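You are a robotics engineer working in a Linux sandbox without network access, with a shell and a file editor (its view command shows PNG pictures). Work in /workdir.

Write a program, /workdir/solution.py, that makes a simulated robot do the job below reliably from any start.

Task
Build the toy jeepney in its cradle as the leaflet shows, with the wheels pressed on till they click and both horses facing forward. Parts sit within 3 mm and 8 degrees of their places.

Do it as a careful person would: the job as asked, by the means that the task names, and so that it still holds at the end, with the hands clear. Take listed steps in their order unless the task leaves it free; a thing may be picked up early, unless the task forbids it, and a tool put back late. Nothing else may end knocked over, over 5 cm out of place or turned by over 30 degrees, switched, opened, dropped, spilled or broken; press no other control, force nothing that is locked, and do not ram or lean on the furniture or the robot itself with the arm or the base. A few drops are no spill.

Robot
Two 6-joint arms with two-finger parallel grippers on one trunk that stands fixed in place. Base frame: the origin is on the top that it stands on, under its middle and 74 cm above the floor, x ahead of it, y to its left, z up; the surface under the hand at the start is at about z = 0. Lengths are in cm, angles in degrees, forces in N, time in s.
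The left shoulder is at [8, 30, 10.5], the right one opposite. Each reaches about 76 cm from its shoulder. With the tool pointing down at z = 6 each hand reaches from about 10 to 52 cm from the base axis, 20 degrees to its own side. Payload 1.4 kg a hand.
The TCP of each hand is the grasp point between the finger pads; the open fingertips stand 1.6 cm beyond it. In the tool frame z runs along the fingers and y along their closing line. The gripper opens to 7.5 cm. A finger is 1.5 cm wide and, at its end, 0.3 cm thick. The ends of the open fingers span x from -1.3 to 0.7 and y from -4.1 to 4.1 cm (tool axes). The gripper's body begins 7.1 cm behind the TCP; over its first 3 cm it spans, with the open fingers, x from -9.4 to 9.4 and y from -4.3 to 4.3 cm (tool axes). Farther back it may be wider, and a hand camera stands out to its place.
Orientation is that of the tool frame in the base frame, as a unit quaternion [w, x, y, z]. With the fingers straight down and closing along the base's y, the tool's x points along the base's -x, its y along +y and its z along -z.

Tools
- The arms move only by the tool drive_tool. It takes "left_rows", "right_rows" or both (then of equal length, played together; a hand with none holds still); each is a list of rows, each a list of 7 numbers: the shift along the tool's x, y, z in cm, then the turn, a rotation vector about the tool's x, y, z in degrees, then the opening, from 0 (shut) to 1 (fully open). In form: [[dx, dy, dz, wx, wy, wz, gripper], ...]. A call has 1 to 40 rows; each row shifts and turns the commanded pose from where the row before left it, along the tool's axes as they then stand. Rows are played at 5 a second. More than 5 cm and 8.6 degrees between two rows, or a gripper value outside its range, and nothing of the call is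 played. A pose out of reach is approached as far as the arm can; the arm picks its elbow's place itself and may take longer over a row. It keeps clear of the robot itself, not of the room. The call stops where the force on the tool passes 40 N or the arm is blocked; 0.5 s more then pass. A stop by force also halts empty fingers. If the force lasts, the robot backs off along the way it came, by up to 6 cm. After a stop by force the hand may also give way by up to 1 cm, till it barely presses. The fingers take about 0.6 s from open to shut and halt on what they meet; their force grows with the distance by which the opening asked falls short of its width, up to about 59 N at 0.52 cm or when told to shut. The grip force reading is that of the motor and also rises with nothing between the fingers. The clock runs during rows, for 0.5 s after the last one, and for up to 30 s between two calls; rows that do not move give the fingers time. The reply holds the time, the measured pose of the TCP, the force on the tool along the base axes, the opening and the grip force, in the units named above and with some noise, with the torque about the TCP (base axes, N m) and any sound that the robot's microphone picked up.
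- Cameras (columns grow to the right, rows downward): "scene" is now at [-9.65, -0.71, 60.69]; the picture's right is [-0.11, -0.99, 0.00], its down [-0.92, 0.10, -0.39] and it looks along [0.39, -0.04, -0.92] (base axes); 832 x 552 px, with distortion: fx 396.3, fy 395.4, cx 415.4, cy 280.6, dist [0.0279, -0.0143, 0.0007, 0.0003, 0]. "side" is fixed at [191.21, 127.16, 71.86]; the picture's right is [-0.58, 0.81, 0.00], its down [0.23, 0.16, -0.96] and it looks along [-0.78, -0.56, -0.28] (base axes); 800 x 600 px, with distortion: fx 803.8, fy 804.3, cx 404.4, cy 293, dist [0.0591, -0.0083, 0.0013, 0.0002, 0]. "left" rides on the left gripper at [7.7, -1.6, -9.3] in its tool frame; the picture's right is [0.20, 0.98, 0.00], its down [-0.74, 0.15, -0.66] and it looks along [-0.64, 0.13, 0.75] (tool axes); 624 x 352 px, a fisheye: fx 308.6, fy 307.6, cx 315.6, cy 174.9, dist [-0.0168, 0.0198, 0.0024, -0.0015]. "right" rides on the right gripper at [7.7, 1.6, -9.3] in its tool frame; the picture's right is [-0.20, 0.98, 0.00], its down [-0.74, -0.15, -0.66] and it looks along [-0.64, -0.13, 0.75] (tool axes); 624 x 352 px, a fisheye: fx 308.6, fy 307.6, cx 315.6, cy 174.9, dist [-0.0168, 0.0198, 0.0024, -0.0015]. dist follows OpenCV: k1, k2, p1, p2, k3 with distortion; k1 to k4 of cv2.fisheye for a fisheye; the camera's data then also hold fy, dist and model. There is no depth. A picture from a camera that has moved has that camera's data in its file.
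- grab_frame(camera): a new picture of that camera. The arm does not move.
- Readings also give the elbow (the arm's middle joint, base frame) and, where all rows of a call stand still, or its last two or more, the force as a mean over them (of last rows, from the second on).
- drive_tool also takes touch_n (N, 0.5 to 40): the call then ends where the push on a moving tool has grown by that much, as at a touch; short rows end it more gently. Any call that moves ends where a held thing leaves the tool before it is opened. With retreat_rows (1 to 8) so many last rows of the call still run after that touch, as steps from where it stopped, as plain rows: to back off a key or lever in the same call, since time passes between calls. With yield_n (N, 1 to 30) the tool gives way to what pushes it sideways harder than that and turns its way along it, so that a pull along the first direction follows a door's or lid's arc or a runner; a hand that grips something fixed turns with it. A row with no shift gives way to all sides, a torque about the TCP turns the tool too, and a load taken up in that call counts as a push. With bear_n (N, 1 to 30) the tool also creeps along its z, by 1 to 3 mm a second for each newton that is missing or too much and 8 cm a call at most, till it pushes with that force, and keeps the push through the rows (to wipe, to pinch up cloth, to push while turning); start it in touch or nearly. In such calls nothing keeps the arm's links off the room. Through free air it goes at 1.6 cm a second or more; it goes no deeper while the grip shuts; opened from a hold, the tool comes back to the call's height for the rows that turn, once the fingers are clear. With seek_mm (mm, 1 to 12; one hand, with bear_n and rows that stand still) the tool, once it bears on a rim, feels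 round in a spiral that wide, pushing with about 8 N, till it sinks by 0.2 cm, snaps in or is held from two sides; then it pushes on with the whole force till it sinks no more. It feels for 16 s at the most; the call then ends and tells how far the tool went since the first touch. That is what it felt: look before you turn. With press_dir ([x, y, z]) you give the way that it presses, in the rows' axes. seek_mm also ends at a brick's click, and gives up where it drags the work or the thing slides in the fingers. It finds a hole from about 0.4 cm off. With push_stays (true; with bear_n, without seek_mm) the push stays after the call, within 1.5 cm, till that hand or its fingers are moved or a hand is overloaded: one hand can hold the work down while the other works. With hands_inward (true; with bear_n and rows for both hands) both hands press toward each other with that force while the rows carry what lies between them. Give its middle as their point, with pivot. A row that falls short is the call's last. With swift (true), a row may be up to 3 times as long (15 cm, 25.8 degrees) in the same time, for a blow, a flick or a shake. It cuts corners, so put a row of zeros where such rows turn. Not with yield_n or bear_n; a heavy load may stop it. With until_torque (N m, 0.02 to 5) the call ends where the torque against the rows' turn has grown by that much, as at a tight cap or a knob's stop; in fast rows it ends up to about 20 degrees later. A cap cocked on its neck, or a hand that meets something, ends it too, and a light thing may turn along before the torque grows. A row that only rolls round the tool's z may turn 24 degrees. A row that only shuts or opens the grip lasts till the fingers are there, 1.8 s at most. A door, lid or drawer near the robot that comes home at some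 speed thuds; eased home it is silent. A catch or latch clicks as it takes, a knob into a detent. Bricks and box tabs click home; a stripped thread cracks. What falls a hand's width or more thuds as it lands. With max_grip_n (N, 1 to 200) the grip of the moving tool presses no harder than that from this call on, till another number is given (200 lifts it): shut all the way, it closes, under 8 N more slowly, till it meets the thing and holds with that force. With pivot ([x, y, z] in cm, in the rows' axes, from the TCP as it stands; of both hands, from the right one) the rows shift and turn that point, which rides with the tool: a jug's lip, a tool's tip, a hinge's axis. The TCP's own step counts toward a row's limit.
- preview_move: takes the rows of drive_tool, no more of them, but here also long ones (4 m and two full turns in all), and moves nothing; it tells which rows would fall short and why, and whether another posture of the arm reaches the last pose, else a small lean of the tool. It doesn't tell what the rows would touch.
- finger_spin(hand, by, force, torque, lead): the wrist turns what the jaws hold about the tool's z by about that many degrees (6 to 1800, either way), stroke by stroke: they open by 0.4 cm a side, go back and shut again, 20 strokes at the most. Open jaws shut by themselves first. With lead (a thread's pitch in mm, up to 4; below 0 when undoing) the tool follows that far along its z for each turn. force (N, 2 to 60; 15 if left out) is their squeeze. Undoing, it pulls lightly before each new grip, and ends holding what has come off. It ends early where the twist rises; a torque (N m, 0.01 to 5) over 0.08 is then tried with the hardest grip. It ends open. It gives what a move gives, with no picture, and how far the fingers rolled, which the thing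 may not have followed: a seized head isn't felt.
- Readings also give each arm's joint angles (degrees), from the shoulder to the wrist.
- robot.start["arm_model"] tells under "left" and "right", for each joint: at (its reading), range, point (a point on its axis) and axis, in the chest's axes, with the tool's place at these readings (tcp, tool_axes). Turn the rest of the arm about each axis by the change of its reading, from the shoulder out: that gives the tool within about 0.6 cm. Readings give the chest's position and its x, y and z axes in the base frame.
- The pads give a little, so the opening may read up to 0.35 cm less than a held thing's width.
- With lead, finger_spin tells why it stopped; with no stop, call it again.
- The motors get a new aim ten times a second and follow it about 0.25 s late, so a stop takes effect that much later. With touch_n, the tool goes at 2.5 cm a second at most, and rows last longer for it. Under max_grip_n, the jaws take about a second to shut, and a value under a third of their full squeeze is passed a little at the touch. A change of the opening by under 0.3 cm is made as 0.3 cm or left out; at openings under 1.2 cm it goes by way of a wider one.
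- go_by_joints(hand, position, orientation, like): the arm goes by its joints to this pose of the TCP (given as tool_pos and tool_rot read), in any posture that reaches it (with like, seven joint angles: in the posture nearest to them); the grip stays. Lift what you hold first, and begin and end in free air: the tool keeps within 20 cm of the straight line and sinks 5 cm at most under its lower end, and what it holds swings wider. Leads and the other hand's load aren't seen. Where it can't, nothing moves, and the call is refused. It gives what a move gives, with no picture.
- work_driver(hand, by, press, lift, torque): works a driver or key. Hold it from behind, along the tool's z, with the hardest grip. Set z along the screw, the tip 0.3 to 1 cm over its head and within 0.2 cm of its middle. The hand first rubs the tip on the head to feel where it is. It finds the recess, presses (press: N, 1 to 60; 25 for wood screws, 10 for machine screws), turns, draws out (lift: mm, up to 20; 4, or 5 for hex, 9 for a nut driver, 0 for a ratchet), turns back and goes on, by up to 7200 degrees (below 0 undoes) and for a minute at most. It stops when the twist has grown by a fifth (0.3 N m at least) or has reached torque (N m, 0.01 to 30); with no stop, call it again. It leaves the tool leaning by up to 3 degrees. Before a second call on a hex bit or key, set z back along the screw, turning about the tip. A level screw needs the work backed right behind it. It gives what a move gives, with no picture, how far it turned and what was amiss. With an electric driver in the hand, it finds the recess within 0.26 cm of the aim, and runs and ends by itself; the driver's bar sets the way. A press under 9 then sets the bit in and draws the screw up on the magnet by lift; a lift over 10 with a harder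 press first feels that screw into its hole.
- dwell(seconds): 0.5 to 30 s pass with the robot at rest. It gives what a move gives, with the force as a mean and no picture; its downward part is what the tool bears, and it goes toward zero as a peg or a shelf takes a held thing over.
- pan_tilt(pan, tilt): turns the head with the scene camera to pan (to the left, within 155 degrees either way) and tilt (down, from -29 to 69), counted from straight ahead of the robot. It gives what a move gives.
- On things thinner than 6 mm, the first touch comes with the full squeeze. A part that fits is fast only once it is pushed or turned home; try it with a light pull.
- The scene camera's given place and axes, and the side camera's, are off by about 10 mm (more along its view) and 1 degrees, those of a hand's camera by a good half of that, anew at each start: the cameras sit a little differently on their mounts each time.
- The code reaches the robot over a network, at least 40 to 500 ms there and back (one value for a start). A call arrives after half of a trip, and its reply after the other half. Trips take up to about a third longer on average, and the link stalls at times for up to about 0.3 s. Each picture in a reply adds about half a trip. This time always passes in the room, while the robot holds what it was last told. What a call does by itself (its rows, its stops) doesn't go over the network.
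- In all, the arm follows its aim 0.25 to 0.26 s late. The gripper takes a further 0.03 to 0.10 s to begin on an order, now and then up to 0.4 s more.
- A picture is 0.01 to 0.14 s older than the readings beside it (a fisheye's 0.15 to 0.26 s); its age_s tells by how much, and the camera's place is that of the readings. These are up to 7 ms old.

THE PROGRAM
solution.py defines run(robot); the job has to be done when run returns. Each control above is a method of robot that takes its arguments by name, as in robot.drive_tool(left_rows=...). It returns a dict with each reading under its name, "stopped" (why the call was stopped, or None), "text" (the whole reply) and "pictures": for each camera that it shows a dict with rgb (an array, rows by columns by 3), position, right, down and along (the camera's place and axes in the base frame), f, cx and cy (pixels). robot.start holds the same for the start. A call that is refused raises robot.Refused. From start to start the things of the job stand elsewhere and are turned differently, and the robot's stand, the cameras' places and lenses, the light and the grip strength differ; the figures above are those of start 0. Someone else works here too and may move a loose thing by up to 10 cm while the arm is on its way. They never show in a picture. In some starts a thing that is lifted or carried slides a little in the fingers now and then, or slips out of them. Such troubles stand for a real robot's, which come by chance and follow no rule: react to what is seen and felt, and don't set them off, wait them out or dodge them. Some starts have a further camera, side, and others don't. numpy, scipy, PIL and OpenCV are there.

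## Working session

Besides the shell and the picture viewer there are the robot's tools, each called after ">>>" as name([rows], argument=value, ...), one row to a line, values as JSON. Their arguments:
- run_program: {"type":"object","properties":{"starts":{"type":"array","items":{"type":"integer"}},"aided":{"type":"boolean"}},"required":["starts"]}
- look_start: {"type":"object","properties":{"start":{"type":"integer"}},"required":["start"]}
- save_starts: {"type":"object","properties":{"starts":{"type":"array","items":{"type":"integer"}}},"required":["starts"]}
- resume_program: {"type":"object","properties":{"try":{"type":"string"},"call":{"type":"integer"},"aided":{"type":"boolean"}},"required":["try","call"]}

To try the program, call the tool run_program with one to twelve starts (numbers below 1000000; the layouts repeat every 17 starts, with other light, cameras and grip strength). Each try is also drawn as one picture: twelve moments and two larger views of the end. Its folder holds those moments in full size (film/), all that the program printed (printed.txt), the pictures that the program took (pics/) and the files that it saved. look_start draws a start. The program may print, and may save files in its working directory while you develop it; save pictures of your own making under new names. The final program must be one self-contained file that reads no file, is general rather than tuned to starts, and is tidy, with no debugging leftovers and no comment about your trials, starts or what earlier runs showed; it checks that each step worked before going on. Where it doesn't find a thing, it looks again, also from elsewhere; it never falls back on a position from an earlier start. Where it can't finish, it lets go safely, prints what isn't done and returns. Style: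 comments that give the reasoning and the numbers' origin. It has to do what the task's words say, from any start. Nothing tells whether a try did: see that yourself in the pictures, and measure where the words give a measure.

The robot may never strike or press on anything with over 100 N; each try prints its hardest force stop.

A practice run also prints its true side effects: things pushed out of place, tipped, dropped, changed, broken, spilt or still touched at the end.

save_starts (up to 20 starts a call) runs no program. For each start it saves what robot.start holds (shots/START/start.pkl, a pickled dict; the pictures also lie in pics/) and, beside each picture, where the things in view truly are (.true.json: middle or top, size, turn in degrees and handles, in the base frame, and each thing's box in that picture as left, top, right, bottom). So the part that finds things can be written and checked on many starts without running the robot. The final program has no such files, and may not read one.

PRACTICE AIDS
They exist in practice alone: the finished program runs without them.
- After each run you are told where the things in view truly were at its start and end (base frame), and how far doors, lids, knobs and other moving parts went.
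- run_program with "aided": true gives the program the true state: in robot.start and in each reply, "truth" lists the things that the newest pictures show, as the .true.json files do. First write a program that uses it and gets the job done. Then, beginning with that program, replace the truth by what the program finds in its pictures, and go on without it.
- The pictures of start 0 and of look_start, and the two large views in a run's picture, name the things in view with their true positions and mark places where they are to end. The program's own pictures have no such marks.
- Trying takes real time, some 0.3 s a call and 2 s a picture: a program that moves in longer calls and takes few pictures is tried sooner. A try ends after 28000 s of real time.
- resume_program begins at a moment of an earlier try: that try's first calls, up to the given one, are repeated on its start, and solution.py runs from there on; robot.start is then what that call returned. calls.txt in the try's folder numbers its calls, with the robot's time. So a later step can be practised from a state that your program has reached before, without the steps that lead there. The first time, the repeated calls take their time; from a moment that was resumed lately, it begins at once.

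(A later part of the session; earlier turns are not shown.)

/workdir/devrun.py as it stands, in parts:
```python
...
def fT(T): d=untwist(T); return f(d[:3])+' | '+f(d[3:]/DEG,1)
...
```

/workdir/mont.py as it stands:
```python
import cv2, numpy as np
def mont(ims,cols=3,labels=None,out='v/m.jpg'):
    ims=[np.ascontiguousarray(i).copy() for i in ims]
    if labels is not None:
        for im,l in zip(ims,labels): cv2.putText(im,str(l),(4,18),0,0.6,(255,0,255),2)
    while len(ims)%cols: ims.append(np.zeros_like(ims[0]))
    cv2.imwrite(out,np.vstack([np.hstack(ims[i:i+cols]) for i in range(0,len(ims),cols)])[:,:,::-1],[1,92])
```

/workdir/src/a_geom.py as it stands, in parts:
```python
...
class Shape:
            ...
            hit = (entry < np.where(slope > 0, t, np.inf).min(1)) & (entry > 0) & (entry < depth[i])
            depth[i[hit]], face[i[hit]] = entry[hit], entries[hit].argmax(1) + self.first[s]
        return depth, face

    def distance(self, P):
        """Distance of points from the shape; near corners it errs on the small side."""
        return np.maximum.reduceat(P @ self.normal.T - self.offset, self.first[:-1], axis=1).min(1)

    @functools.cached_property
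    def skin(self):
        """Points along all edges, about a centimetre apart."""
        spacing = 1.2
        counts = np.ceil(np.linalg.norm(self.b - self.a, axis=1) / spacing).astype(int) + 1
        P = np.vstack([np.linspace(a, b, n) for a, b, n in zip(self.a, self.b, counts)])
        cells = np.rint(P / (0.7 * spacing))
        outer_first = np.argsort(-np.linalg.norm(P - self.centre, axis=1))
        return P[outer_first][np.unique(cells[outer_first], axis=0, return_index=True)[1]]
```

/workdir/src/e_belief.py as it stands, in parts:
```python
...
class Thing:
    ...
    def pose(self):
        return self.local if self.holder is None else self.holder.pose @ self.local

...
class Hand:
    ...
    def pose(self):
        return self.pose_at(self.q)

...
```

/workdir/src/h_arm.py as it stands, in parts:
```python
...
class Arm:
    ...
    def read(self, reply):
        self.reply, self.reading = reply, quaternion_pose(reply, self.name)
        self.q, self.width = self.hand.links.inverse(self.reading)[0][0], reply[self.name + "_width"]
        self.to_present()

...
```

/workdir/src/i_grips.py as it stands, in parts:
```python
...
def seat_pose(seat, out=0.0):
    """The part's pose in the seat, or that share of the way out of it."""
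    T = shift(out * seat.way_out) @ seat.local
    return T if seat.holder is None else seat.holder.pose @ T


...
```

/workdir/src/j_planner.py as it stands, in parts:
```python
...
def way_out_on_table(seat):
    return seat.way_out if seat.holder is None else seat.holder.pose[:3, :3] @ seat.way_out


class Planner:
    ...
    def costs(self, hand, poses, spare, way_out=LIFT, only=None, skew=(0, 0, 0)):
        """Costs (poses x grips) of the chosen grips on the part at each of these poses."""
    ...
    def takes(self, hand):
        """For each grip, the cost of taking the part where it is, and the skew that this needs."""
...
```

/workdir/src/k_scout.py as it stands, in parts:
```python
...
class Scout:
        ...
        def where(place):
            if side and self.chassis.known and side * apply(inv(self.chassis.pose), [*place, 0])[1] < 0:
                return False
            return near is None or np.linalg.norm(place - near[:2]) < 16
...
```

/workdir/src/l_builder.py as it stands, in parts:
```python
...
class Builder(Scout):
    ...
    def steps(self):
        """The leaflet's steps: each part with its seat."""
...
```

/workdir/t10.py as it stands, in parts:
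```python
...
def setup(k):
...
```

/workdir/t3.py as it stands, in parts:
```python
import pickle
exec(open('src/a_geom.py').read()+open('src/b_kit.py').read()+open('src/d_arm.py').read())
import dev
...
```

```bash
cd /workdir && cat devrun.py load.py sol_main.py ov.py lay.py
```

```text
"""Development harness: logging, overlays, checkpoints."""
import load,pickle,time,os,traceback
from load import *
class Rec:
    def __init__(s,robot): s.r=robot; s.start=robot.start; s.Refused=robot.Refused; s.n=0; s.truth={}; s.clock=0; s.f=open('rec.pkl','wb'); s.note(robot.start); pickle.dump(('start',None,robot.start),s.f)
    def note(s,r):
        s.clock=r.get('clock',s.clock)
        if 'truth' in r: s.truth=r['truth']
    def __getattr__(s,k):
        if k.startswith('__'): raise AttributeError(k)
        def call(**a):
            r=getattr(s.r,k)(**a); s.n+=1; s.note(r); pickle.dump((k,a,r),s.f); s.f.flush(); return r
        return call
LOG=None; R=None
def log(*a): print(*a,file=LOG,flush=True)
def f(v,n=2): return ' '.join(f'{x:.{n}f}' for x in np.ravel(v))
def fT(T): d=untwist(T); return f(d[:3])+' | '+f(d[3:]/DEG,1)
TRK=[]
def vs_truth(B,things):
    """believed minus true middle, in the chassis frame"""
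    ch=[t for t in R.truth if 'chassis' in t['name']]
    if ch: R.ch=ch[0]
    if not things or 'ch' not in R.__dict__: return ''
    C=flat(*R.ch['centre'][:2],R.ch['yaw']*DEG); th=things[0]; c=[t for t in R.truth if NAMES.get(t['name'])==th.kind]
    if not c or not th.known: return ''
    p=apply(inv(B.chassis.pose)@th.pose,th.shape.centre)-(B.chassis.shape.centre[0],0,0); t=min(c,key=lambda t:np.linalg.norm(apply(inv(C),t['centre'])-p))
    return '|| true '+f(apply(inv(C),t['centre']),1)+f" yaw {t['yaw']-R.ch['yaw']:.0f} err "+f(p-apply(inv(C),t['centre']))+('' if R.ch['centre'][2]==3.8 else f" CHASSIS z {R.ch['centre'][2]}")
def hook(what,*a):
    t=f'{R.n:4d} {R.clock:6.1f}'
    if what=='play':
        arm,rows,o=a; r=arm.reply; n=arm.name; extra=[l for l in r['text'].split('\n') if not l.startswith(('left','right','clock','chest','head','truth'))]
        log(t,n[0],f'rows {len(rows)}',{k:v for k,v in o.items() if k!='press_dir'} or '','lag',fT(inv(arm.reading)@arm.command),'F',f(r[n+'_ft_force'],0),'w',arm.width,r['stopped'] or '',' '.join(extra)[:300])
    elif what=='track':
        W,shot,th,m,found=a
        if m.length: TRK.append(f"{getattr(th,'kind','hand')}{'' if found else '!'} {m.score:.2f}/{m.surprise:.1f}/{m.length:.0f}")
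    elif what=='look':
        B,shot,things,found=a; log(t,'  look',', '.join(TRK),vs_truth(B,things)); TRK.clear()
        pickle.dump((shot.view.image.clip(0,255).astype(np.uint8),shot.hand.lens,[(sh.solids,T) for sh,T in B.world.scene(shot.hand)]),open(f'o{R.n:04d}.pkl','wb'))
    elif what=='fit':
        W,shot,th,m,place=a; log(t,'  fit',th.kind,f(m.lying[:2,3],0),f'{yaw_of(m.lying)/DEG:.0f} {m.score:.2f}/{m.evidence:.1f}')
    elif what=='move':
        B,m=a; TRK.clear(); log(t,'MOVE',m.part.kind,m.hand.name,f'cost {m.cost:.1f}','grip',fT(m.grip),'skew',f(rotvec(m.skew[:3,:3])/DEG,0),'to',getattr(m.seat and m.seat.holder,'kind','table'))
    elif what=='gripped':
        B,arm,m=a; log(t,'  gripped',arm.width,'of',m.width,'off',fT(inv(m.part.pose@m.grip@m.skew)@arm.hand.pose))
    elif what in('seated','hover'):
        B,arm,seat=a; log(t,'  '+what,fT(inv(seat_pose(seat))@arm.load.pose),'in hand',fT(arm.load.local))
    elif what=='left':
        B,part,seat=a; log(t,'  LEFT',part.kind,fT(inv(seat_pose(seat))@part.pose))
    else: log(t,'  ',what,*[x if isinstance(x,(str,int)) else f(x) for x in a if isinstance(x,(str,int,float,np.ndarray))])
def begin(robot):
    global LOG,R
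    LOG=open('log.txt','w'); R=Rec(robot); TR['hook']=hook; return R
def save(B,name):
    for a in B.arms.values(): a.robot=None; a.reply={k:v for k,v in a.reply.items() if k not in('pictures','truth')}
    pickle.dump((B,R.n),open(f'ck_{name}.pkl','wb')); log('CHECKPOINT',name,'call',R.n)
    for a in B.arms.values(): a.robot=R
def restore(path):
    B,R.n=pickle.load(open(path,'rb'))
    for a in B.arms.values(): a.robot=R
    return B
import glob,pickle,time,os,sys
TR={'print':False,'log':[]}
def trace(what,*a):
    if 'hook' in TR: TR['hook'](what,*a)
for f in sorted(glob.glob('/workdir/src/*.py')): exec(compile(open(f).read(),f,'exec'))
np.set_printoptions(precision=2,suppress=True,linewidth=170)
from mont import mont
def draw(world,shot,scale=1,crop=None,gam=.8,scene=None):
    if scene is None:
        shot.hand.stand_at(shot.q,shot.width); scene=world.scene(shot.hand)
    im=cv2.resize((255*np.clip(shot.view.image/255.,0,1)**gam).astype(np.uint8),None,fx=scale,fy=scale,interpolation=cv2.INTER_CUBIC)
    for j in range(len(scene)):
        e=Edges(shot.view,[scene[j]]+scene[:j]+scene[j+1:],3/scale,2000)
        q=np.rint((e.pixels+.5)*scale-.5).astype(int); im[q[:,1],q[:,0]]=(255,0,255)
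    if crop: x,y,w,h=[int(c*scale) for c in crop]; im=im[y:y+h,x:x+w]
    return im
NAMES={'jeepney chassis':'chassis','jeepney leaflet':'leaflet','toy roof':'roof','toy bonnet':'bonnet','toy bench':'bench','route sign':'sign','parts board':'board','toy wheel':'wheel','side panel':'panel','toy horse':'horse','windscreen':'windscreen'}
def survey(s):
    start=pickle.load(open(f'/workdir/shots/{s%17}/start.pkl','rb'))
    _,L=pickle.load(open(sorted(glob.glob(f'/workdir/runs/00[678]_start{s}/log.pkl'))[-1],'rb'))
    tr={}
    for h,r,g in L:
        for t in g['truth']: tr[NAMES.get(t['name']),tuple(t['centre'])]=t
    W=World(start); shots=[]
    for h,r,g in L:
        H=W.hands[h]; shots.append(Shot(H,H.links.inverse(quaternion_pose(r,h))[0][0],r[h+'_width'],View(g['pictures'][h])))
    return W,shots,tr
def true_world(s):
    """World with true poses"""
    import lay
    start=pickle.load(open(f'/workdir/shots/{s}/start.pkl','rb')); tr={}
    for t in lay.things(s): tr[NAMES.get(t['name']),tuple(t['centre'])]=t
    for f in glob.glob(f'/workdir/runs/00[467]_start{s}/log.pkl'):
        L=pickle.load(open(f,'rb'))
        for x in (L[1] if isinstance(L,tuple) else L):
            for t in x[-1].get('truth',[]): tr[NAMES.get(t['name']),tuple(t['centre'])]=t
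    W=World(start); z=spread(.01,.01)
    for h,H in W.hands.items(): H.stand_at(np.radians([0,-20,90,80,0,0]),7.5)
    g=lambda k:[t for (kk,_),t in tr.items() if kk==k]
    t=g('chassis')[0]; C=flat(*t['centre'][:2],t['yaw']*DEG); W.add('chassis').put(None,C,z)
    for t in g('panel'):
        side=1 if apply(inv(C),t['centre'])[1]>0 else -1
        b=W.add('left board' if side>0 else 'right board'); b.put(None,flat(*t['centre'][:2],t['yaw']*DEG)@shift(4,-4*side,0),z)
        for k,T,_ in board_slots(side)[:5 if side>0 else 4]: W.add(k).put(b,T,z)
    for t in g('leaflet')[:1]: W.add('leaflet').put(None,flat(*t['centre'][:2],(t['yaw']+90)*DEG),z)
    if not g('leaflet'): W.add('leaflet').put(None,C@shift(24,0,0),z)
    for k in ('bench','bonnet','roof','sign'):
        for t in g(k): W.add(k).put(None,flat(*t['centre'][:2],t['yaw']*DEG,.8*(k=='sign' and s==5)),z)
    return W
import sys; sys.path.insert(0,'/workdir')
import devrun
from devrun import *
def run(robot):
    R=begin(robot); B=Builder(R); B.survey()
    for k,(part,seat) in enumerate(B.steps()):
        save(B,k)
        try: B.mount(part,seat)
        except Exception as e:
            log(traceback.format_exc()); print(k,part.kind,repr(e))
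            if not isinstance(e,Setback) or any(a.load for a in B.arms.values()): break
# overlays of looks: ov.py run n1 n2 ... [x=scale] [c=x,y,w,h] [raw] [cols=3]
from load import *
a=sys.argv[2:]; o=dict(x.split('=') for x in a if '=' in x); run=glob.glob(f'/workdir/runs/*{sys.argv[1]}')[-1]; ims=[]; ns=[x for x in a if x.isdigit()]
sc=float(o.get('x',1)); crop=eval(o['c']) if 'c' in o else None
for n in ns:
    im,lens,scene=pickle.load(open(f'{run}/o{int(n):04d}.pkl','rb')); lens.image=im
    ims.append(draw(None,Shot(None,None,None,lens),sc,crop,float(o.get('g',.75)),[] if 'raw' in a else [(Shape(s),T) for s,T in scene]))
mont(ims,int(o.get('cols',3)),ns)
import json,glob,sys
def things(s):
    T={}
    for f in sorted(glob.glob(f'/workdir/shots/{s}/pics/*.true.json')):
        for t in json.load(open(f))['things']:
            T[(t['name'],tuple(t['centre']))]=t
    return sorted(T.values(),key=lambda t:t['name'])
if __name__=='__main__':
  names={}
  for s in range(17):
    print(s,' | '.join(f"{t['name'].replace('toy ','')[:7]} {t['centre'][0]:.0f},{t['centre'][1]:.0f},{t['yaw']:.0f}" for t in things(s) if t['name'] not in('toy wheel','toy horse','side panel')))
    for t in things(s): names.setdefault(t['name'],set()).add((tuple(t['size']),tuple(t['foot_top_z']),tuple(t.keys())[6:]))
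  for k,v in names.items(): print(k,v)
```

```bash
cd /workdir && export OMP_NUM_THREADS=1 OPENBLAS_NUM_THREADS=1 && sed -i 's/SEATED/IN_SLOT/' t10.py && (timeout 500 python t10.py 10 1 > o1.txt 2>&1 & timeout 500 python t10.py 7 12 > o2.txt 2>&1; wait); cat o1.txt o2.txt
```

```text
10 50s robot 249s [-135, -30] [wheel no plan] [wheel no plan] [wheel no plan] [wheel no plan] be:l2 be:l4 wi:l1 bo:l1 pa:l0 pa:l0 ro:l5> ro:l0 si:l7> si:l2 ho:l1 ho:l1
1 42s robot 285s [-135, -15] [wheel no plan] [wheel no plan] [wheel no plan] [wheel no plan] be:l1 be:l1 wi:l1 bo:l8> bo:l1 pa:l0 pa:l0 ro:r5> ro:l0 si:l8> si:l2 ho:l1 ho:l1
7 45s robot 264s [-135, -60] [wheel no plan] [wheel no plan] [wheel no plan] [wheel no plan] be:l1 be:l3 wi:l0 bo:l6> bo:l1 pa:l0 pa:l0 ro:r5> ro:l0 si:l6 ho:l0 ho:l0
12 28s robot 224s [-135, -15] [wheel no plan] [wheel no plan] [wheel no plan] [wheel no plan] be:l1 be:l2 wi:l1 bo:l6 pa:l0 pa:l0 ro:l5> ro:l0 si:l2 [horse no plan] ho:l2
```

```bash
cd /workdir && export OMP_NUM_THREADS=1 OPENBLAS_NUM_THREADS=1 && cat > t14.py <<'EOF'
from t10 import *
os.makedirs('/tmp/fk',exist_ok=True); os.chdir('/tmp/fk')
F,B=setup(int(sys.argv[1]))
for part,seat in B.steps()[:4]:
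    P=Planner(B.world,part); h=B.left.hand
    tk=P.takes(h)[0]; lv=P.costs(h,seat_pose(seat),SPARE_TO_LEAVE,way_out_on_table(seat))[0]
    g=P.grips
    def d(k):
        z=g.pose[k][:3,2]; return f"fam{g.family[k]} z=({z[0]:.2f},{z[1]:.2f},{z[2]:.2f})"
    print(len(g.cost),'takes',np.isfinite(tk).sum(),'leaves',np.isfinite(lv).sum())
    print(' T',sorted(set(g.family[np.isfinite(tk)])), [d(k) for k in np.argsort(tk)[:3]],np.sort(tk)[:3])
    print(' L',sorted(set(g.family[np.isfinite(lv)])), [d(k) for k in np.argsort(lv)[:3]],np.sort(lv)[:3])
for fam in np.unique(g.family):
    T=g.pose[fam]; print(fam,fT(T),g.cost[fam])
EOF
python t14.py 10
```

```text
2520 takes 8 leaves 48
 T [np.int64(720), np.int64(2484)] ['fam2484 z=(0.00,0.50,-0.87)', 'fam720 z=(0.00,0.50,-0.87)', 'fam720 z=(0.15,0.50,-0.85)'] [1.59 1.59 1.6 ]
 L [np.int64(180), np.int64(756), np.int64(792), np.int64(1260), np.int64(1836), np.int64(1872)] ['fam1836 z=(0.00,-0.17,-0.98)', 'fam756 z=(0.00,-0.17,-0.98)', 'fam756 z=(0.17,-0.17,-0.97)'] [0.06 0.06 0.12]
2520 takes 12 leaves 16
 T [np.int64(576), np.int64(720), np.int64(2340), np.int64(2484)] ['fam2484 z=(0.00,0.50,-0.87)', 'fam720 z=(0.00,0.50,-0.87)', 'fam2484 z=(-0.15,0.50,-0.85)'] [1.59 1.59 1.6 ]
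 L [np.int64(180), np.int64(756), np.int64(792), np.int64(1260), np.int64(1836), np.int64(1872)] ['fam1836 z=(0.17,-0.17,-0.97)', 'fam756 z=(0.17,-0.17,-0.97)', 'fam756 z=(0.34,-0.17,-0.93)'] [0.12 0.12 0.32]
2520 takes 18 leaves 34
 T [np.int64(576), np.int64(720), np.int64(1224), np.int64(2304), np.int64(2340), np.int64(2484)] ['fam576 z=(0.00,0.17,-0.98)', 'fam2340 z=(0.00,0.17,-0.98)', 'fam2340 z=(-0.17,0.17,-0.97)'] [1.06 1.06 1.12]
 L [np.int64(180), np.int64(756), np.int64(792), np.int64(1260), np.int64(1836), np.int64(1872)] ['fam1836 z=(0.00,-0.17,-0.98)', 'fam756 z=(0.00,-0.17,-0.98)', 'fam756 z=(0.17,-0.17,-0.97)'] [0.06 0.06 0.12]
2520 takes 22 leaves 12
 T [np.int64(576), np.int64(720), np.int64(1224), np.int64(2304), np.int64(2340), np.int64(2484)] ['fam576 z=(0.00,0.17,-0.98)', 'fam2340 z=(0.00,0.17,-0.98)', 'fam576 z=(0.17,0.17,-0.97)'] [1.06 1.06 1.12]
 L [np.int64(180), np.int64(756), np.int64(792), np.int64(828), np.int64(1260), np.int64(1836), np.int64(1872), np.int64(1908)] ['fam1836 z=(0.17,-0.17,-0.97)', 'fam756 z=(0.17,-0.17,-0.97)', 'fam1260 z=(0.16,-0.34,-0.93)'] [1.01 1.01 1.66]
0 0.00 -0.35 -0.75 | -31.3 31.3 86.0 0.0
36 0.00 -0.72 -0.25 | -61.9 61.9 73.7 0.0
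72 0.00 -0.75 -0.10 | -69.3 69.3 69.3 0.0
108 0.00 -0.75 0.06 | -76.6 76.6 64.3 0.0
144 0.00 -0.73 0.21 | -83.7 83.7 58.6 0.0
180 0.00 0.36 0.88 | 116.4 -116.4 20.5 0.0
216 0.00 0.65 0.75 | 104.1 -104.1 37.9 0.0
252 0.00 0.78 0.66 | 97.5 -97.5 45.5 0.0
288 0.00 0.88 0.54 | 90.7 -90.7 52.4 0.0
324 0.00 1.02 0.25 | 76.6 -76.6 64.3 0.0
360 0.00 1.05 0.10 | 69.3 -69.3 69.3 0.0
396 0.00 1.05 -0.06 | 61.9 -61.9 73.7 0.0
432 0.00 1.03 -0.21 | 54.3 -54.3 77.6 0.0
468 0.00 0.98 -0.36 | 46.7 -46.7 80.9 0.0
504 0.00 0.81 -0.63 | 31.3 -31.3 86.0 0.0
540 0.00 0.55 -0.81 | 15.7 -15.7 89.0 0.0
576 0.00 0.44 -0.90 | -7.9 7.9 89.8 1.0
612 0.00 0.14 -0.83 | -23.5 23.5 87.8 1.0
648 0.00 -0.13 -0.66 | -39.0 39.0 83.7 1.0
684 0.00 -0.23 -0.54 | -46.7 46.7 80.9 1.0
720 0.00 -0.04 0.73 | -110.4 110.4 29.6 1.0
756 0.00 0.56 0.90 | 122.0 -122.0 10.7 1.0
792 0.00 0.71 0.88 | 116.4 -116.4 20.5 1.0
828 0.00 1.00 0.75 | 104.1 -104.1 37.9 1.0
864 0.00 1.13 0.66 | 97.5 -97.5 45.5 1.0
900 0.00 1.23 0.54 | 90.7 -90.7 52.4 1.0
936 0.00 1.31 0.40 | 83.7 -83.7 58.6 1.0
972 0.00 1.37 0.25 | 76.6 -76.6 64.3 1.0
1008 0.00 1.40 0.10 | 69.3 -69.3 69.3 1.0
1044 0.00 1.40 -0.06 | 61.9 -61.9 73.7 1.0
1080 0.00 1.38 -0.21 | 54.3 -54.3 77.6 1.0
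1116 0.00 1.33 -0.36 | 46.7 -46.7 80.9 1.0
1152 0.00 1.25 -0.50 | 39.0 -39.0 83.7 1.0
1188 0.00 0.90 -0.81 | 15.7 -15.7 89.0 1.0
1224 0.00 0.75 -0.87 | 7.9 -7.9 89.8 1.0
1260 0.00 0.36 -0.88 | 15.7 15.7 -89.0 0.0
1296 0.00 0.65 -0.75 | 31.3 31.3 -86.0 0.0
1332 0.00 0.78 -0.66 | 39.0 39.0 -83.7 0.0
1368 0.00 0.88 -0.54 | 46.7 46.7 -80.9 0.0
1404 0.00 1.02 -0.25 | 61.9 61.9 -73.7 0.0
1440 0.00 1.05 -0.10 | 69.3 69.3 -69.3 0.0
1476 0.00 1.05 0.06 | 76.6 76.6 -64.3 0.0
1512 0.00 1.03 0.21 | 83.7 83.7 -58.6 0.0
1548 0.00 0.98 0.36 | 90.7 90.7 -52.4 0.0
1584 0.00 0.81 0.63 | 104.1 104.1 -37.9 0.0
1620 0.00 0.55 0.81 | 116.4 116.4 -20.5 0.0
1656 0.00 -0.35 0.75 | -104.1 -104.1 -37.9 0.0
1692 0.00 -0.72 0.25 | -76.6 -76.6 -64.3 0.0
1728 0.00 -0.75 0.10 | -69.3 -69.3 -69.3 0.0
1764 0.00 -0.75 -0.06 | -61.9 -61.9 -73.7 0.0
1800 0.00 -0.73 -0.21 | -54.3 -54.3 -77.6 0.0
1836 0.00 0.56 -0.90 | 7.9 7.9 -89.8 1.0
1872 0.00 0.71 -0.88 | 15.7 15.7 -89.0 1.0
1908 0.00 1.00 -0.75 | 31.3 31.3 -86.0 1.0
1944 0.00 1.13 -0.66 | 39.0 39.0 -83.7 1.0
1980 0.00 1.23 -0.54 | 46.7 46.7 -80.9 1.0
2016 0.00 1.31 -0.40 | 54.3 54.3 -77.6 1.0
2052 0.00 1.37 -0.25 | 61.9 61.9 -73.7 1.0
2088 0.00 1.40 -0.10 | 69.3 69.3 -69.3 1.0
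2124 0.00 1.40 0.06 | 76.6 76.6 -64.3 1.0
2160 0.00 1.38 0.21 | 83.7 83.7 -58.6 1.0
2196 0.00 1.33 0.36 | 90.7 90.7 -52.4 1.0
2232 0.00 1.25 0.50 | 97.5 97.5 -45.5 1.0
2268 0.00 0.90 0.81 | 116.4 116.4 -20.5 1.0
2304 0.00 0.75 0.87 | 122.0 122.0 -10.7 1.0
2340 0.00 0.44 0.90 | -122.0 -122.0 -10.7 1.0
2376 0.00 0.14 0.83 | -110.4 -110.4 -29.6 1.0
2412 0.00 -0.13 0.66 | -97.5 -97.5 -45.5 1.0
2448 0.00 -0.23 0.54 | -90.7 -90.7 -52.4 1.0
2484 0.00 -0.04 -0.73 | -23.5 -23.5 -87.8 1.0
```

```bash
cd /workdir && export OMP_NUM_THREADS=1 OPENBLAS_NUM_THREADS=1 && python - <<'EOF'
s=open('src/a_geom.py').read()
old=s[s.index("    def distance(self, P):"):s.index("    @functools.cached_property")]
new='''    def distance(self, P):
        """Distance of points from the shape: exact for boxes, else it errs on the small side."""
        to_faces = np.maximum.reduceat(P @ self.normal.T - self.offset, self.first[:-1], axis=1)
        to_box = sum(np.maximum(np.abs(P[:, k, None] - (lo + hi) / 2) - (hi - lo) / 2, 0) ** 2
                     for k, (lo, hi) in enumerate(zip(self.lo.T, self.hi.T)))
        return np.where(to_faces > 0, np.maximum(to_faces, np.sqrt(to_box)), to_faces).min(1)

'''
open('src/a_geom.py','w').write(s.replace(old,new))
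EOF
python t14.py 10 | head -12;  (timeout 500 python t10.py 10 1 > o1.txt 2>&1 & timeout 500 python t10.py 7 12 > o2.txt 2>&1; wait); cat o1.txt o2.txt
```

```text
5184 takes 88 leaves 126
 T [np.int64(504), np.int64(540), np.int64(576), np.int64(612), np.int64(648), np.int64(1800), np.int64(1836), np.int64(1872), np.int64(1908), np.int64(1944), np.int64(2592), np.int64(3744), np.int64(3780), np.int64(3816), np.int64(3852), np.int64(3888), np.int64(5040), np.int64(5076), np.int64(5112), np.int64(5148)] ['fam3852 z=(0.00,0.00,-1.00)', 'fam612 z=(0.00,0.00,-1.00)', 'fam3816 z=(0.00,0.17,-0.98)'] [0.   0.   0.06]
 L [np.int64(612), np.int64(648), np.int64(684), np.int64(720), np.int64(1872), np.int64(1908), np.int64(1944), np.int64(1980), np.int64(2016), np.int64(2592), np.int64(2628), np.int64(2664), np.int64(3852), np.int64(3888), np.int64(3924), np.int64(3960), np.int64(5112), np.int64(5148)] ['fam5148 z=(0.00,0.00,-1.00)', 'fam1908 z=(0.00,0.00,-1.00)', 'fam3888 z=(0.00,-0.17,-0.98)'] [0.   0.   0.06]
5184 takes 84 leaves 62
 T [np.int64(0), np.int64(36), np.int64(504), np.int64(540), np.int64(576), np.int64(612), np.int64(1296), np.int64(1332), np.int64(1800), np.int64(1836), np.int64(1872), np.int64(1908), np.int64(3240), np.int64(3276), np.int64(3744), np.int64(3780), np.int64(3816), np.int64(3852), np.int64(4536), np.int64(4572), np.int64(5040), np.int64(5076), np.int64(5112), np.int64(5148)] ['fam3852 z=(0.00,0.00,-1.00)', 'fam612 z=(0.00,0.00,-1.00)', 'fam576 z=(0.00,0.17,-0.98)'] [0.   0.   0.06]
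 L [np.int64(612), np.int64(648), np.int64(684), np.int64(720), np.int64(1872), np.int64(1908), np.int64(1944), np.int64(1980), np.int64(2016), np.int64(2592), np.int64(2628), np.int64(2664), np.int64(3852), np.int64(3888), np.int64(3924), np.int64(3960), np.int64(5112), np.int64(5148)] ['fam1908 z=(0.17,0.00,-0.98)', 'fam5148 z=(0.17,0.00,-0.98)', 'fam3888 z=(0.17,-0.17,-0.97)'] [0.08 0.08 0.12]
5184 takes 152 leaves 100
 T [np.int64(0), np.int64(36), np.int64(504), np.int64(540), np.int64(576), np.int64(612), np.int64(648), np.int64(1224), np.int64(1260), np.int64(1296), np.int64(1332), np.int64(1800), np.int64(1836), np.int64(1872), np.int64(1908), np.int64(1944), np.int64(2520), np.int64(2556), np.int64(2592), np.int64(3168), np.int64(3204), np.int64(3240), np.int64(3276), np.int64(3744), np.int64(3780), np.int64(3816), np.int64(3852), np.int64(3888), np.int64(4464), np.int64(4500), np.int64(4536), np.int64(4572), np.int64(5040), np.int64(5076), np.int64(5112), np.int64(5148)] ['fam3852 z=(0.00,0.00,-1.00)', 'fam612 z=(0.00,0.00,-1.00)', 'fam3816 z=(0.00,0.17,-0.98)'] [0.   0.   0.06]
 L [np.int64(612), np.int64(648), np.int64(684), np.int64(720), np.int64(1872), np.int64(1908), np.int64(1944), np.int64(1980), np.int64(2016), np.int64(2592), np.int64(2628), np.int64(2664), np.int64(3852), np.int64(3888), np.int64(3924), np.int64(3960), np.int64(5112), np.int64(5148)] ['fam5148 z=(0.00,0.00,-1.00)', 'fam1908 z=(0.00,0.00,-1.00)', 'fam3888 z=(0.00,-0.17,-0.98)'] [0.   0.   0.06]
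5184 takes 136 leaves 44
 T [np.int64(0), np.int64(36), np.int64(504), np.int64(540), np.int64(576), np.int64(612), np.int64(1224), np.int64(1260), np.int64(1296), np.int64(1332), np.int64(1800), np.int64(1836), np.int64(1872), np.int64(1908), np.int64(2520), np.int64(2556), np.int64(3168), np.int64(3204), np.int64(3240), np.int64(3276), np.int64(3744), np.int64(3780), np.int64(3816), np.int64(3852), np.int64(4464), np.int64(4500), np.int64(4536), np.int64(4572), np.int64(5040), np.int64(5076), np.int64(5112), np.int64(5148)] ['fam3852 z=(0.00,0.00,-1.00)', 'fam612 z=(0.00,0.00,-1.00)', 'fam1260 z=(0.00,-0.00,-1.00)'] [0. 0. 0.]
 L [np.int64(612), np.int64(648), np.int64(684), np.int64(720), np.int64(756), np.int64(1872), np.int64(1908), np.int64(1944), np.int64(1980), np.int64(2016), np.int64(2052), np.int64(2592), np.int64(2628), np.int64(2664), np.int64(2700), np.int64(3852), np.int64(3888), np.int64(3924), np.int64(3960), np.int64(3996), np.int64(5112), np.int64(5148)] ['fam3888 z=(0.17,-0.17,-0.97)', 'fam1944 z=(0.17,-0.17,-0.97)', 'fam1908 z=(0.17,0.00,-0.98)'] [0.73 0.73 0.81]
10 25s robot 311s [-135, -30] wh:l1 wh:l1 wh:l1 wh:l1 be:l2 be:l3 wi:l1 bo:l1 pa:l0 pa:l0 ro:l5> ro:l0 si:l7> si:l2 ho:l0 ho:l1
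1 33s robot 352s [-135, -15] wh:l2 wh:l1 wh:l1 wh:l1 be:l1 be:l1 wi:l1 bo:l8> bo:l1 pa:l0 pa:l0 ro:r5> ro:l0 si:l8> si:l2 ho:l0 ho:l0
7 22s robot 328s [-135, -60] wh:l1 wh:l1 wh:l1 wh:l1 be:l1 be:l3 wi:l0 bo:l5> bo:l0 pa:l0 pa:l0 ro:r5> ro:l0 si:l4 ho:l0 ho:l0
12 64s robot 278s [-135, -15] wh:l1 wh:l1 [wheel too many tries] wh:l1 wh:l1 be:l1 be:l2 wi:l1 bo:l5 pa:l0 pa:l0 ro:l5> ro:l0 si:l2 [horse no plan] ho:l1Exception ignored on flushing sys.stdout:
BrokenPipeError: [Errno 32] Broken pipe
```

```bash
cd /workdir && cp sol_main.py solution.py
```

```text
(no output)
```

>>> run_program(starts=[10,7], aided=true)

```text
start 10: the program ran to its end; ended at 675 s after 449 calls; force stops 0; side effects: jeep wheel11 is still touched; picture: runs/010_start10/film.png
truly, at the start (base frame, cm): side panel middle [30.2, 57.5, 3.9], turned -3.0 degrees; toy horse middle [43.7, 57.4, 2.6], turned 87.0 degrees; toy bench middle [37.7, 67.3, 1.1], turned -3.0 degrees; side panel middle [29.9, 10.3, 3.9], turned -1.0 degrees; toy horse middle [43.4, 9.2, 2.6], turned -91.0 degrees; toy bench middle [40.1, 75.7, 1.1], turned 96.0 degrees; windscreen middle [43.3, 49.7, 3.9], turned -3.0 degrees; toy bonnet middle [21.1, 73.2, 2.0], turned 113.0 degrees; toy roof middle [21.6, -5.1, 1.5], turned 132.0 degrees; route sign middle [37.4, 26.5, 1.3], turned -147.0 degrees; toy wheel middle [25.5, 49.7, 3.0], turned -3.0 degrees; toy wheel middle [33.9, 49.3, 3.0], turned -3.0 degrees; toy wheel middle [25.8, 18.4, 3.0], turned 178.0 degrees; toy wheel middle [34.3, 18.2, 3.0], turned 178.0 degrees; parts board middle [34.0, 53.3, 0.8], turned -93.0 degrees; jeepney chassis middle [31.1, 35.0, 3.8], turned 0.0 degrees
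truly, at the end (base frame, cm): side panel middle [30.4, 57.5, 3.9], turned -3.0 degrees; toy horse middle [43.9, 57.4, 2.6], turned 87.0 degrees; toy bench middle [37.7, 67.3, 1.1], turned -3.0 degrees; side panel middle [29.9, 10.3, 3.9], turned -1.0 degrees; toy horse middle [43.4, 9.2, 2.6], turned -91.0 degrees; toy bench middle [40.1, 75.7, 1.1], turned 96.0 degrees; windscreen middle [43.5, 49.7, 3.9], turned -3.0 degrees; toy bonnet middle [21.1, 73.2, 2.0], turned 113.0 degrees; toy roof middle [21.6, -5.1, 1.5], turned 132.0 degrees; route sign middle [37.0, 29.6, 0.4], turned 143.0 degrees; toy wheel middle [23.6, 29.7, 4.0], turned 77.0 degrees; toy wheel middle [27.1, 45.3, 4.0], turned 77.0 degrees; toy wheel middle [33.5, 27.4, 4.0], turned -103.0 degrees; toy wheel middle [34.2, 43.3, 12.4], turned -110.0 degrees; jeepney chassis middle [30.5, 37.2, 4.8], turned 77.0 degrees; parts board middle [34.2, 53.3, 0.8], turned -93.0 degrees
3 wheel Setback('this grip does not suit the place')

start 7: the program crashed; ended at 17 s after 18 calls; force stops 0; side effects: none; picture: runs/010_start7/film.png
truly, at the start (base frame, cm): side panel middle [27.9, 53.2, 3.9], turned 5.0 degrees; toy horse middle [41.3, 55.0, 2.6], turned 95.0 degrees; toy bench middle [42.6, 38.1, 1.1], turned 162.0 degrees; side panel middle [22.6, -1.5, 3.9], turned 11.0 degrees; toy horse middle [36.0, 0.5, 2.6], turned -79.0 degrees; toy bench middle [52.6, 59.4, 1.1], turned 69.0 degrees; windscreen middle [41.9, 47.3, 3.9], turned 5.0 degrees; toy bonnet middle [9.0, 59.0, 2.0], turned -122.0 degrees; toy roof middle [43.2, -21.1, 1.5], turned 62.0 degrees; route sign middle [38.0, 15.6, 1.3], turned 64.0 degrees; toy wheel middle [24.3, 44.9, 3.0], turned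 5.0 degrees; toy wheel middle [32.8, 45.6, 3.0], turned 5.0 degrees; toy wheel middle [16.9, 5.5, 3.0], turned -169.0 degrees; toy wheel middle [25.2, 7.2, 3.0], turned -169.0 degrees; parts board middle [32.2, 49.5, 0.8], turned -85.0 degrees; parts board middle [25.8, 3.2, 0.8], turned -79.0 degrees
truly, at the end (base frame, cm): side panel middle [27.9, 53.2, 3.9], turned 5.0 degrees; toy horse middle [41.3, 55.0, 2.6], turned 95.0 degrees; toy bench middle [42.6, 38.1, 1.1], turned 162.0 degrees; side panel middle [22.6, -1.5, 3.9], turned 11.0 degrees; toy horse middle [36.0, 0.5, 2.6], turned -79.0 degrees; toy bench middle [52.6, 59.4, 1.1], turned 69.0 degrees; windscreen middle [41.9, 47.3, 3.9], turned 5.0 degrees; toy bonnet middle [9.0, 59.0, 2.0], turned -122.0 degrees; toy roof middle [43.2, -21.1, 1.5], turned 62.0 degrees; route sign middle [38.0, 15.6, 1.3], turned 64.0 degrees; toy wheel middle [24.3, 44.9, 3.0], turned 5.0 degrees; toy wheel middle [32.8, 45.6, 3.0], turned 5.0 degrees; toy wheel middle [16.9, 5.5, 3.0], turned -169.0 degrees; toy wheel middle [25.2, 7.2, 3.0], turned -169.0 degrees; parts board middle [25.8, 3.2, 0.8], turned -79.0 degrees; jeepney chassis middle [36.1, 25.0, 3.8], turned 0.0 degrees
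Traceback (most recent call last):
  File "solution.py", line 5, in run
    R=begin(robot); B=Builder(R); B.survey()
                                  ~~~~~~~~^^
  File "/workdir/src/k_scout.py", line 45, in survey
    self.search(thing, () if thing.known else shots)
    ~~~~~~~~~~~^^^^^^^^^^^^^^^^^^^^^^^^^^^^^^^^^^^^^
  File "/workdir/src/k_scout.py", line 152, in search
    raise Setback(f"the {thing.kind} was not found")
load.Setback: the roof was not found
```

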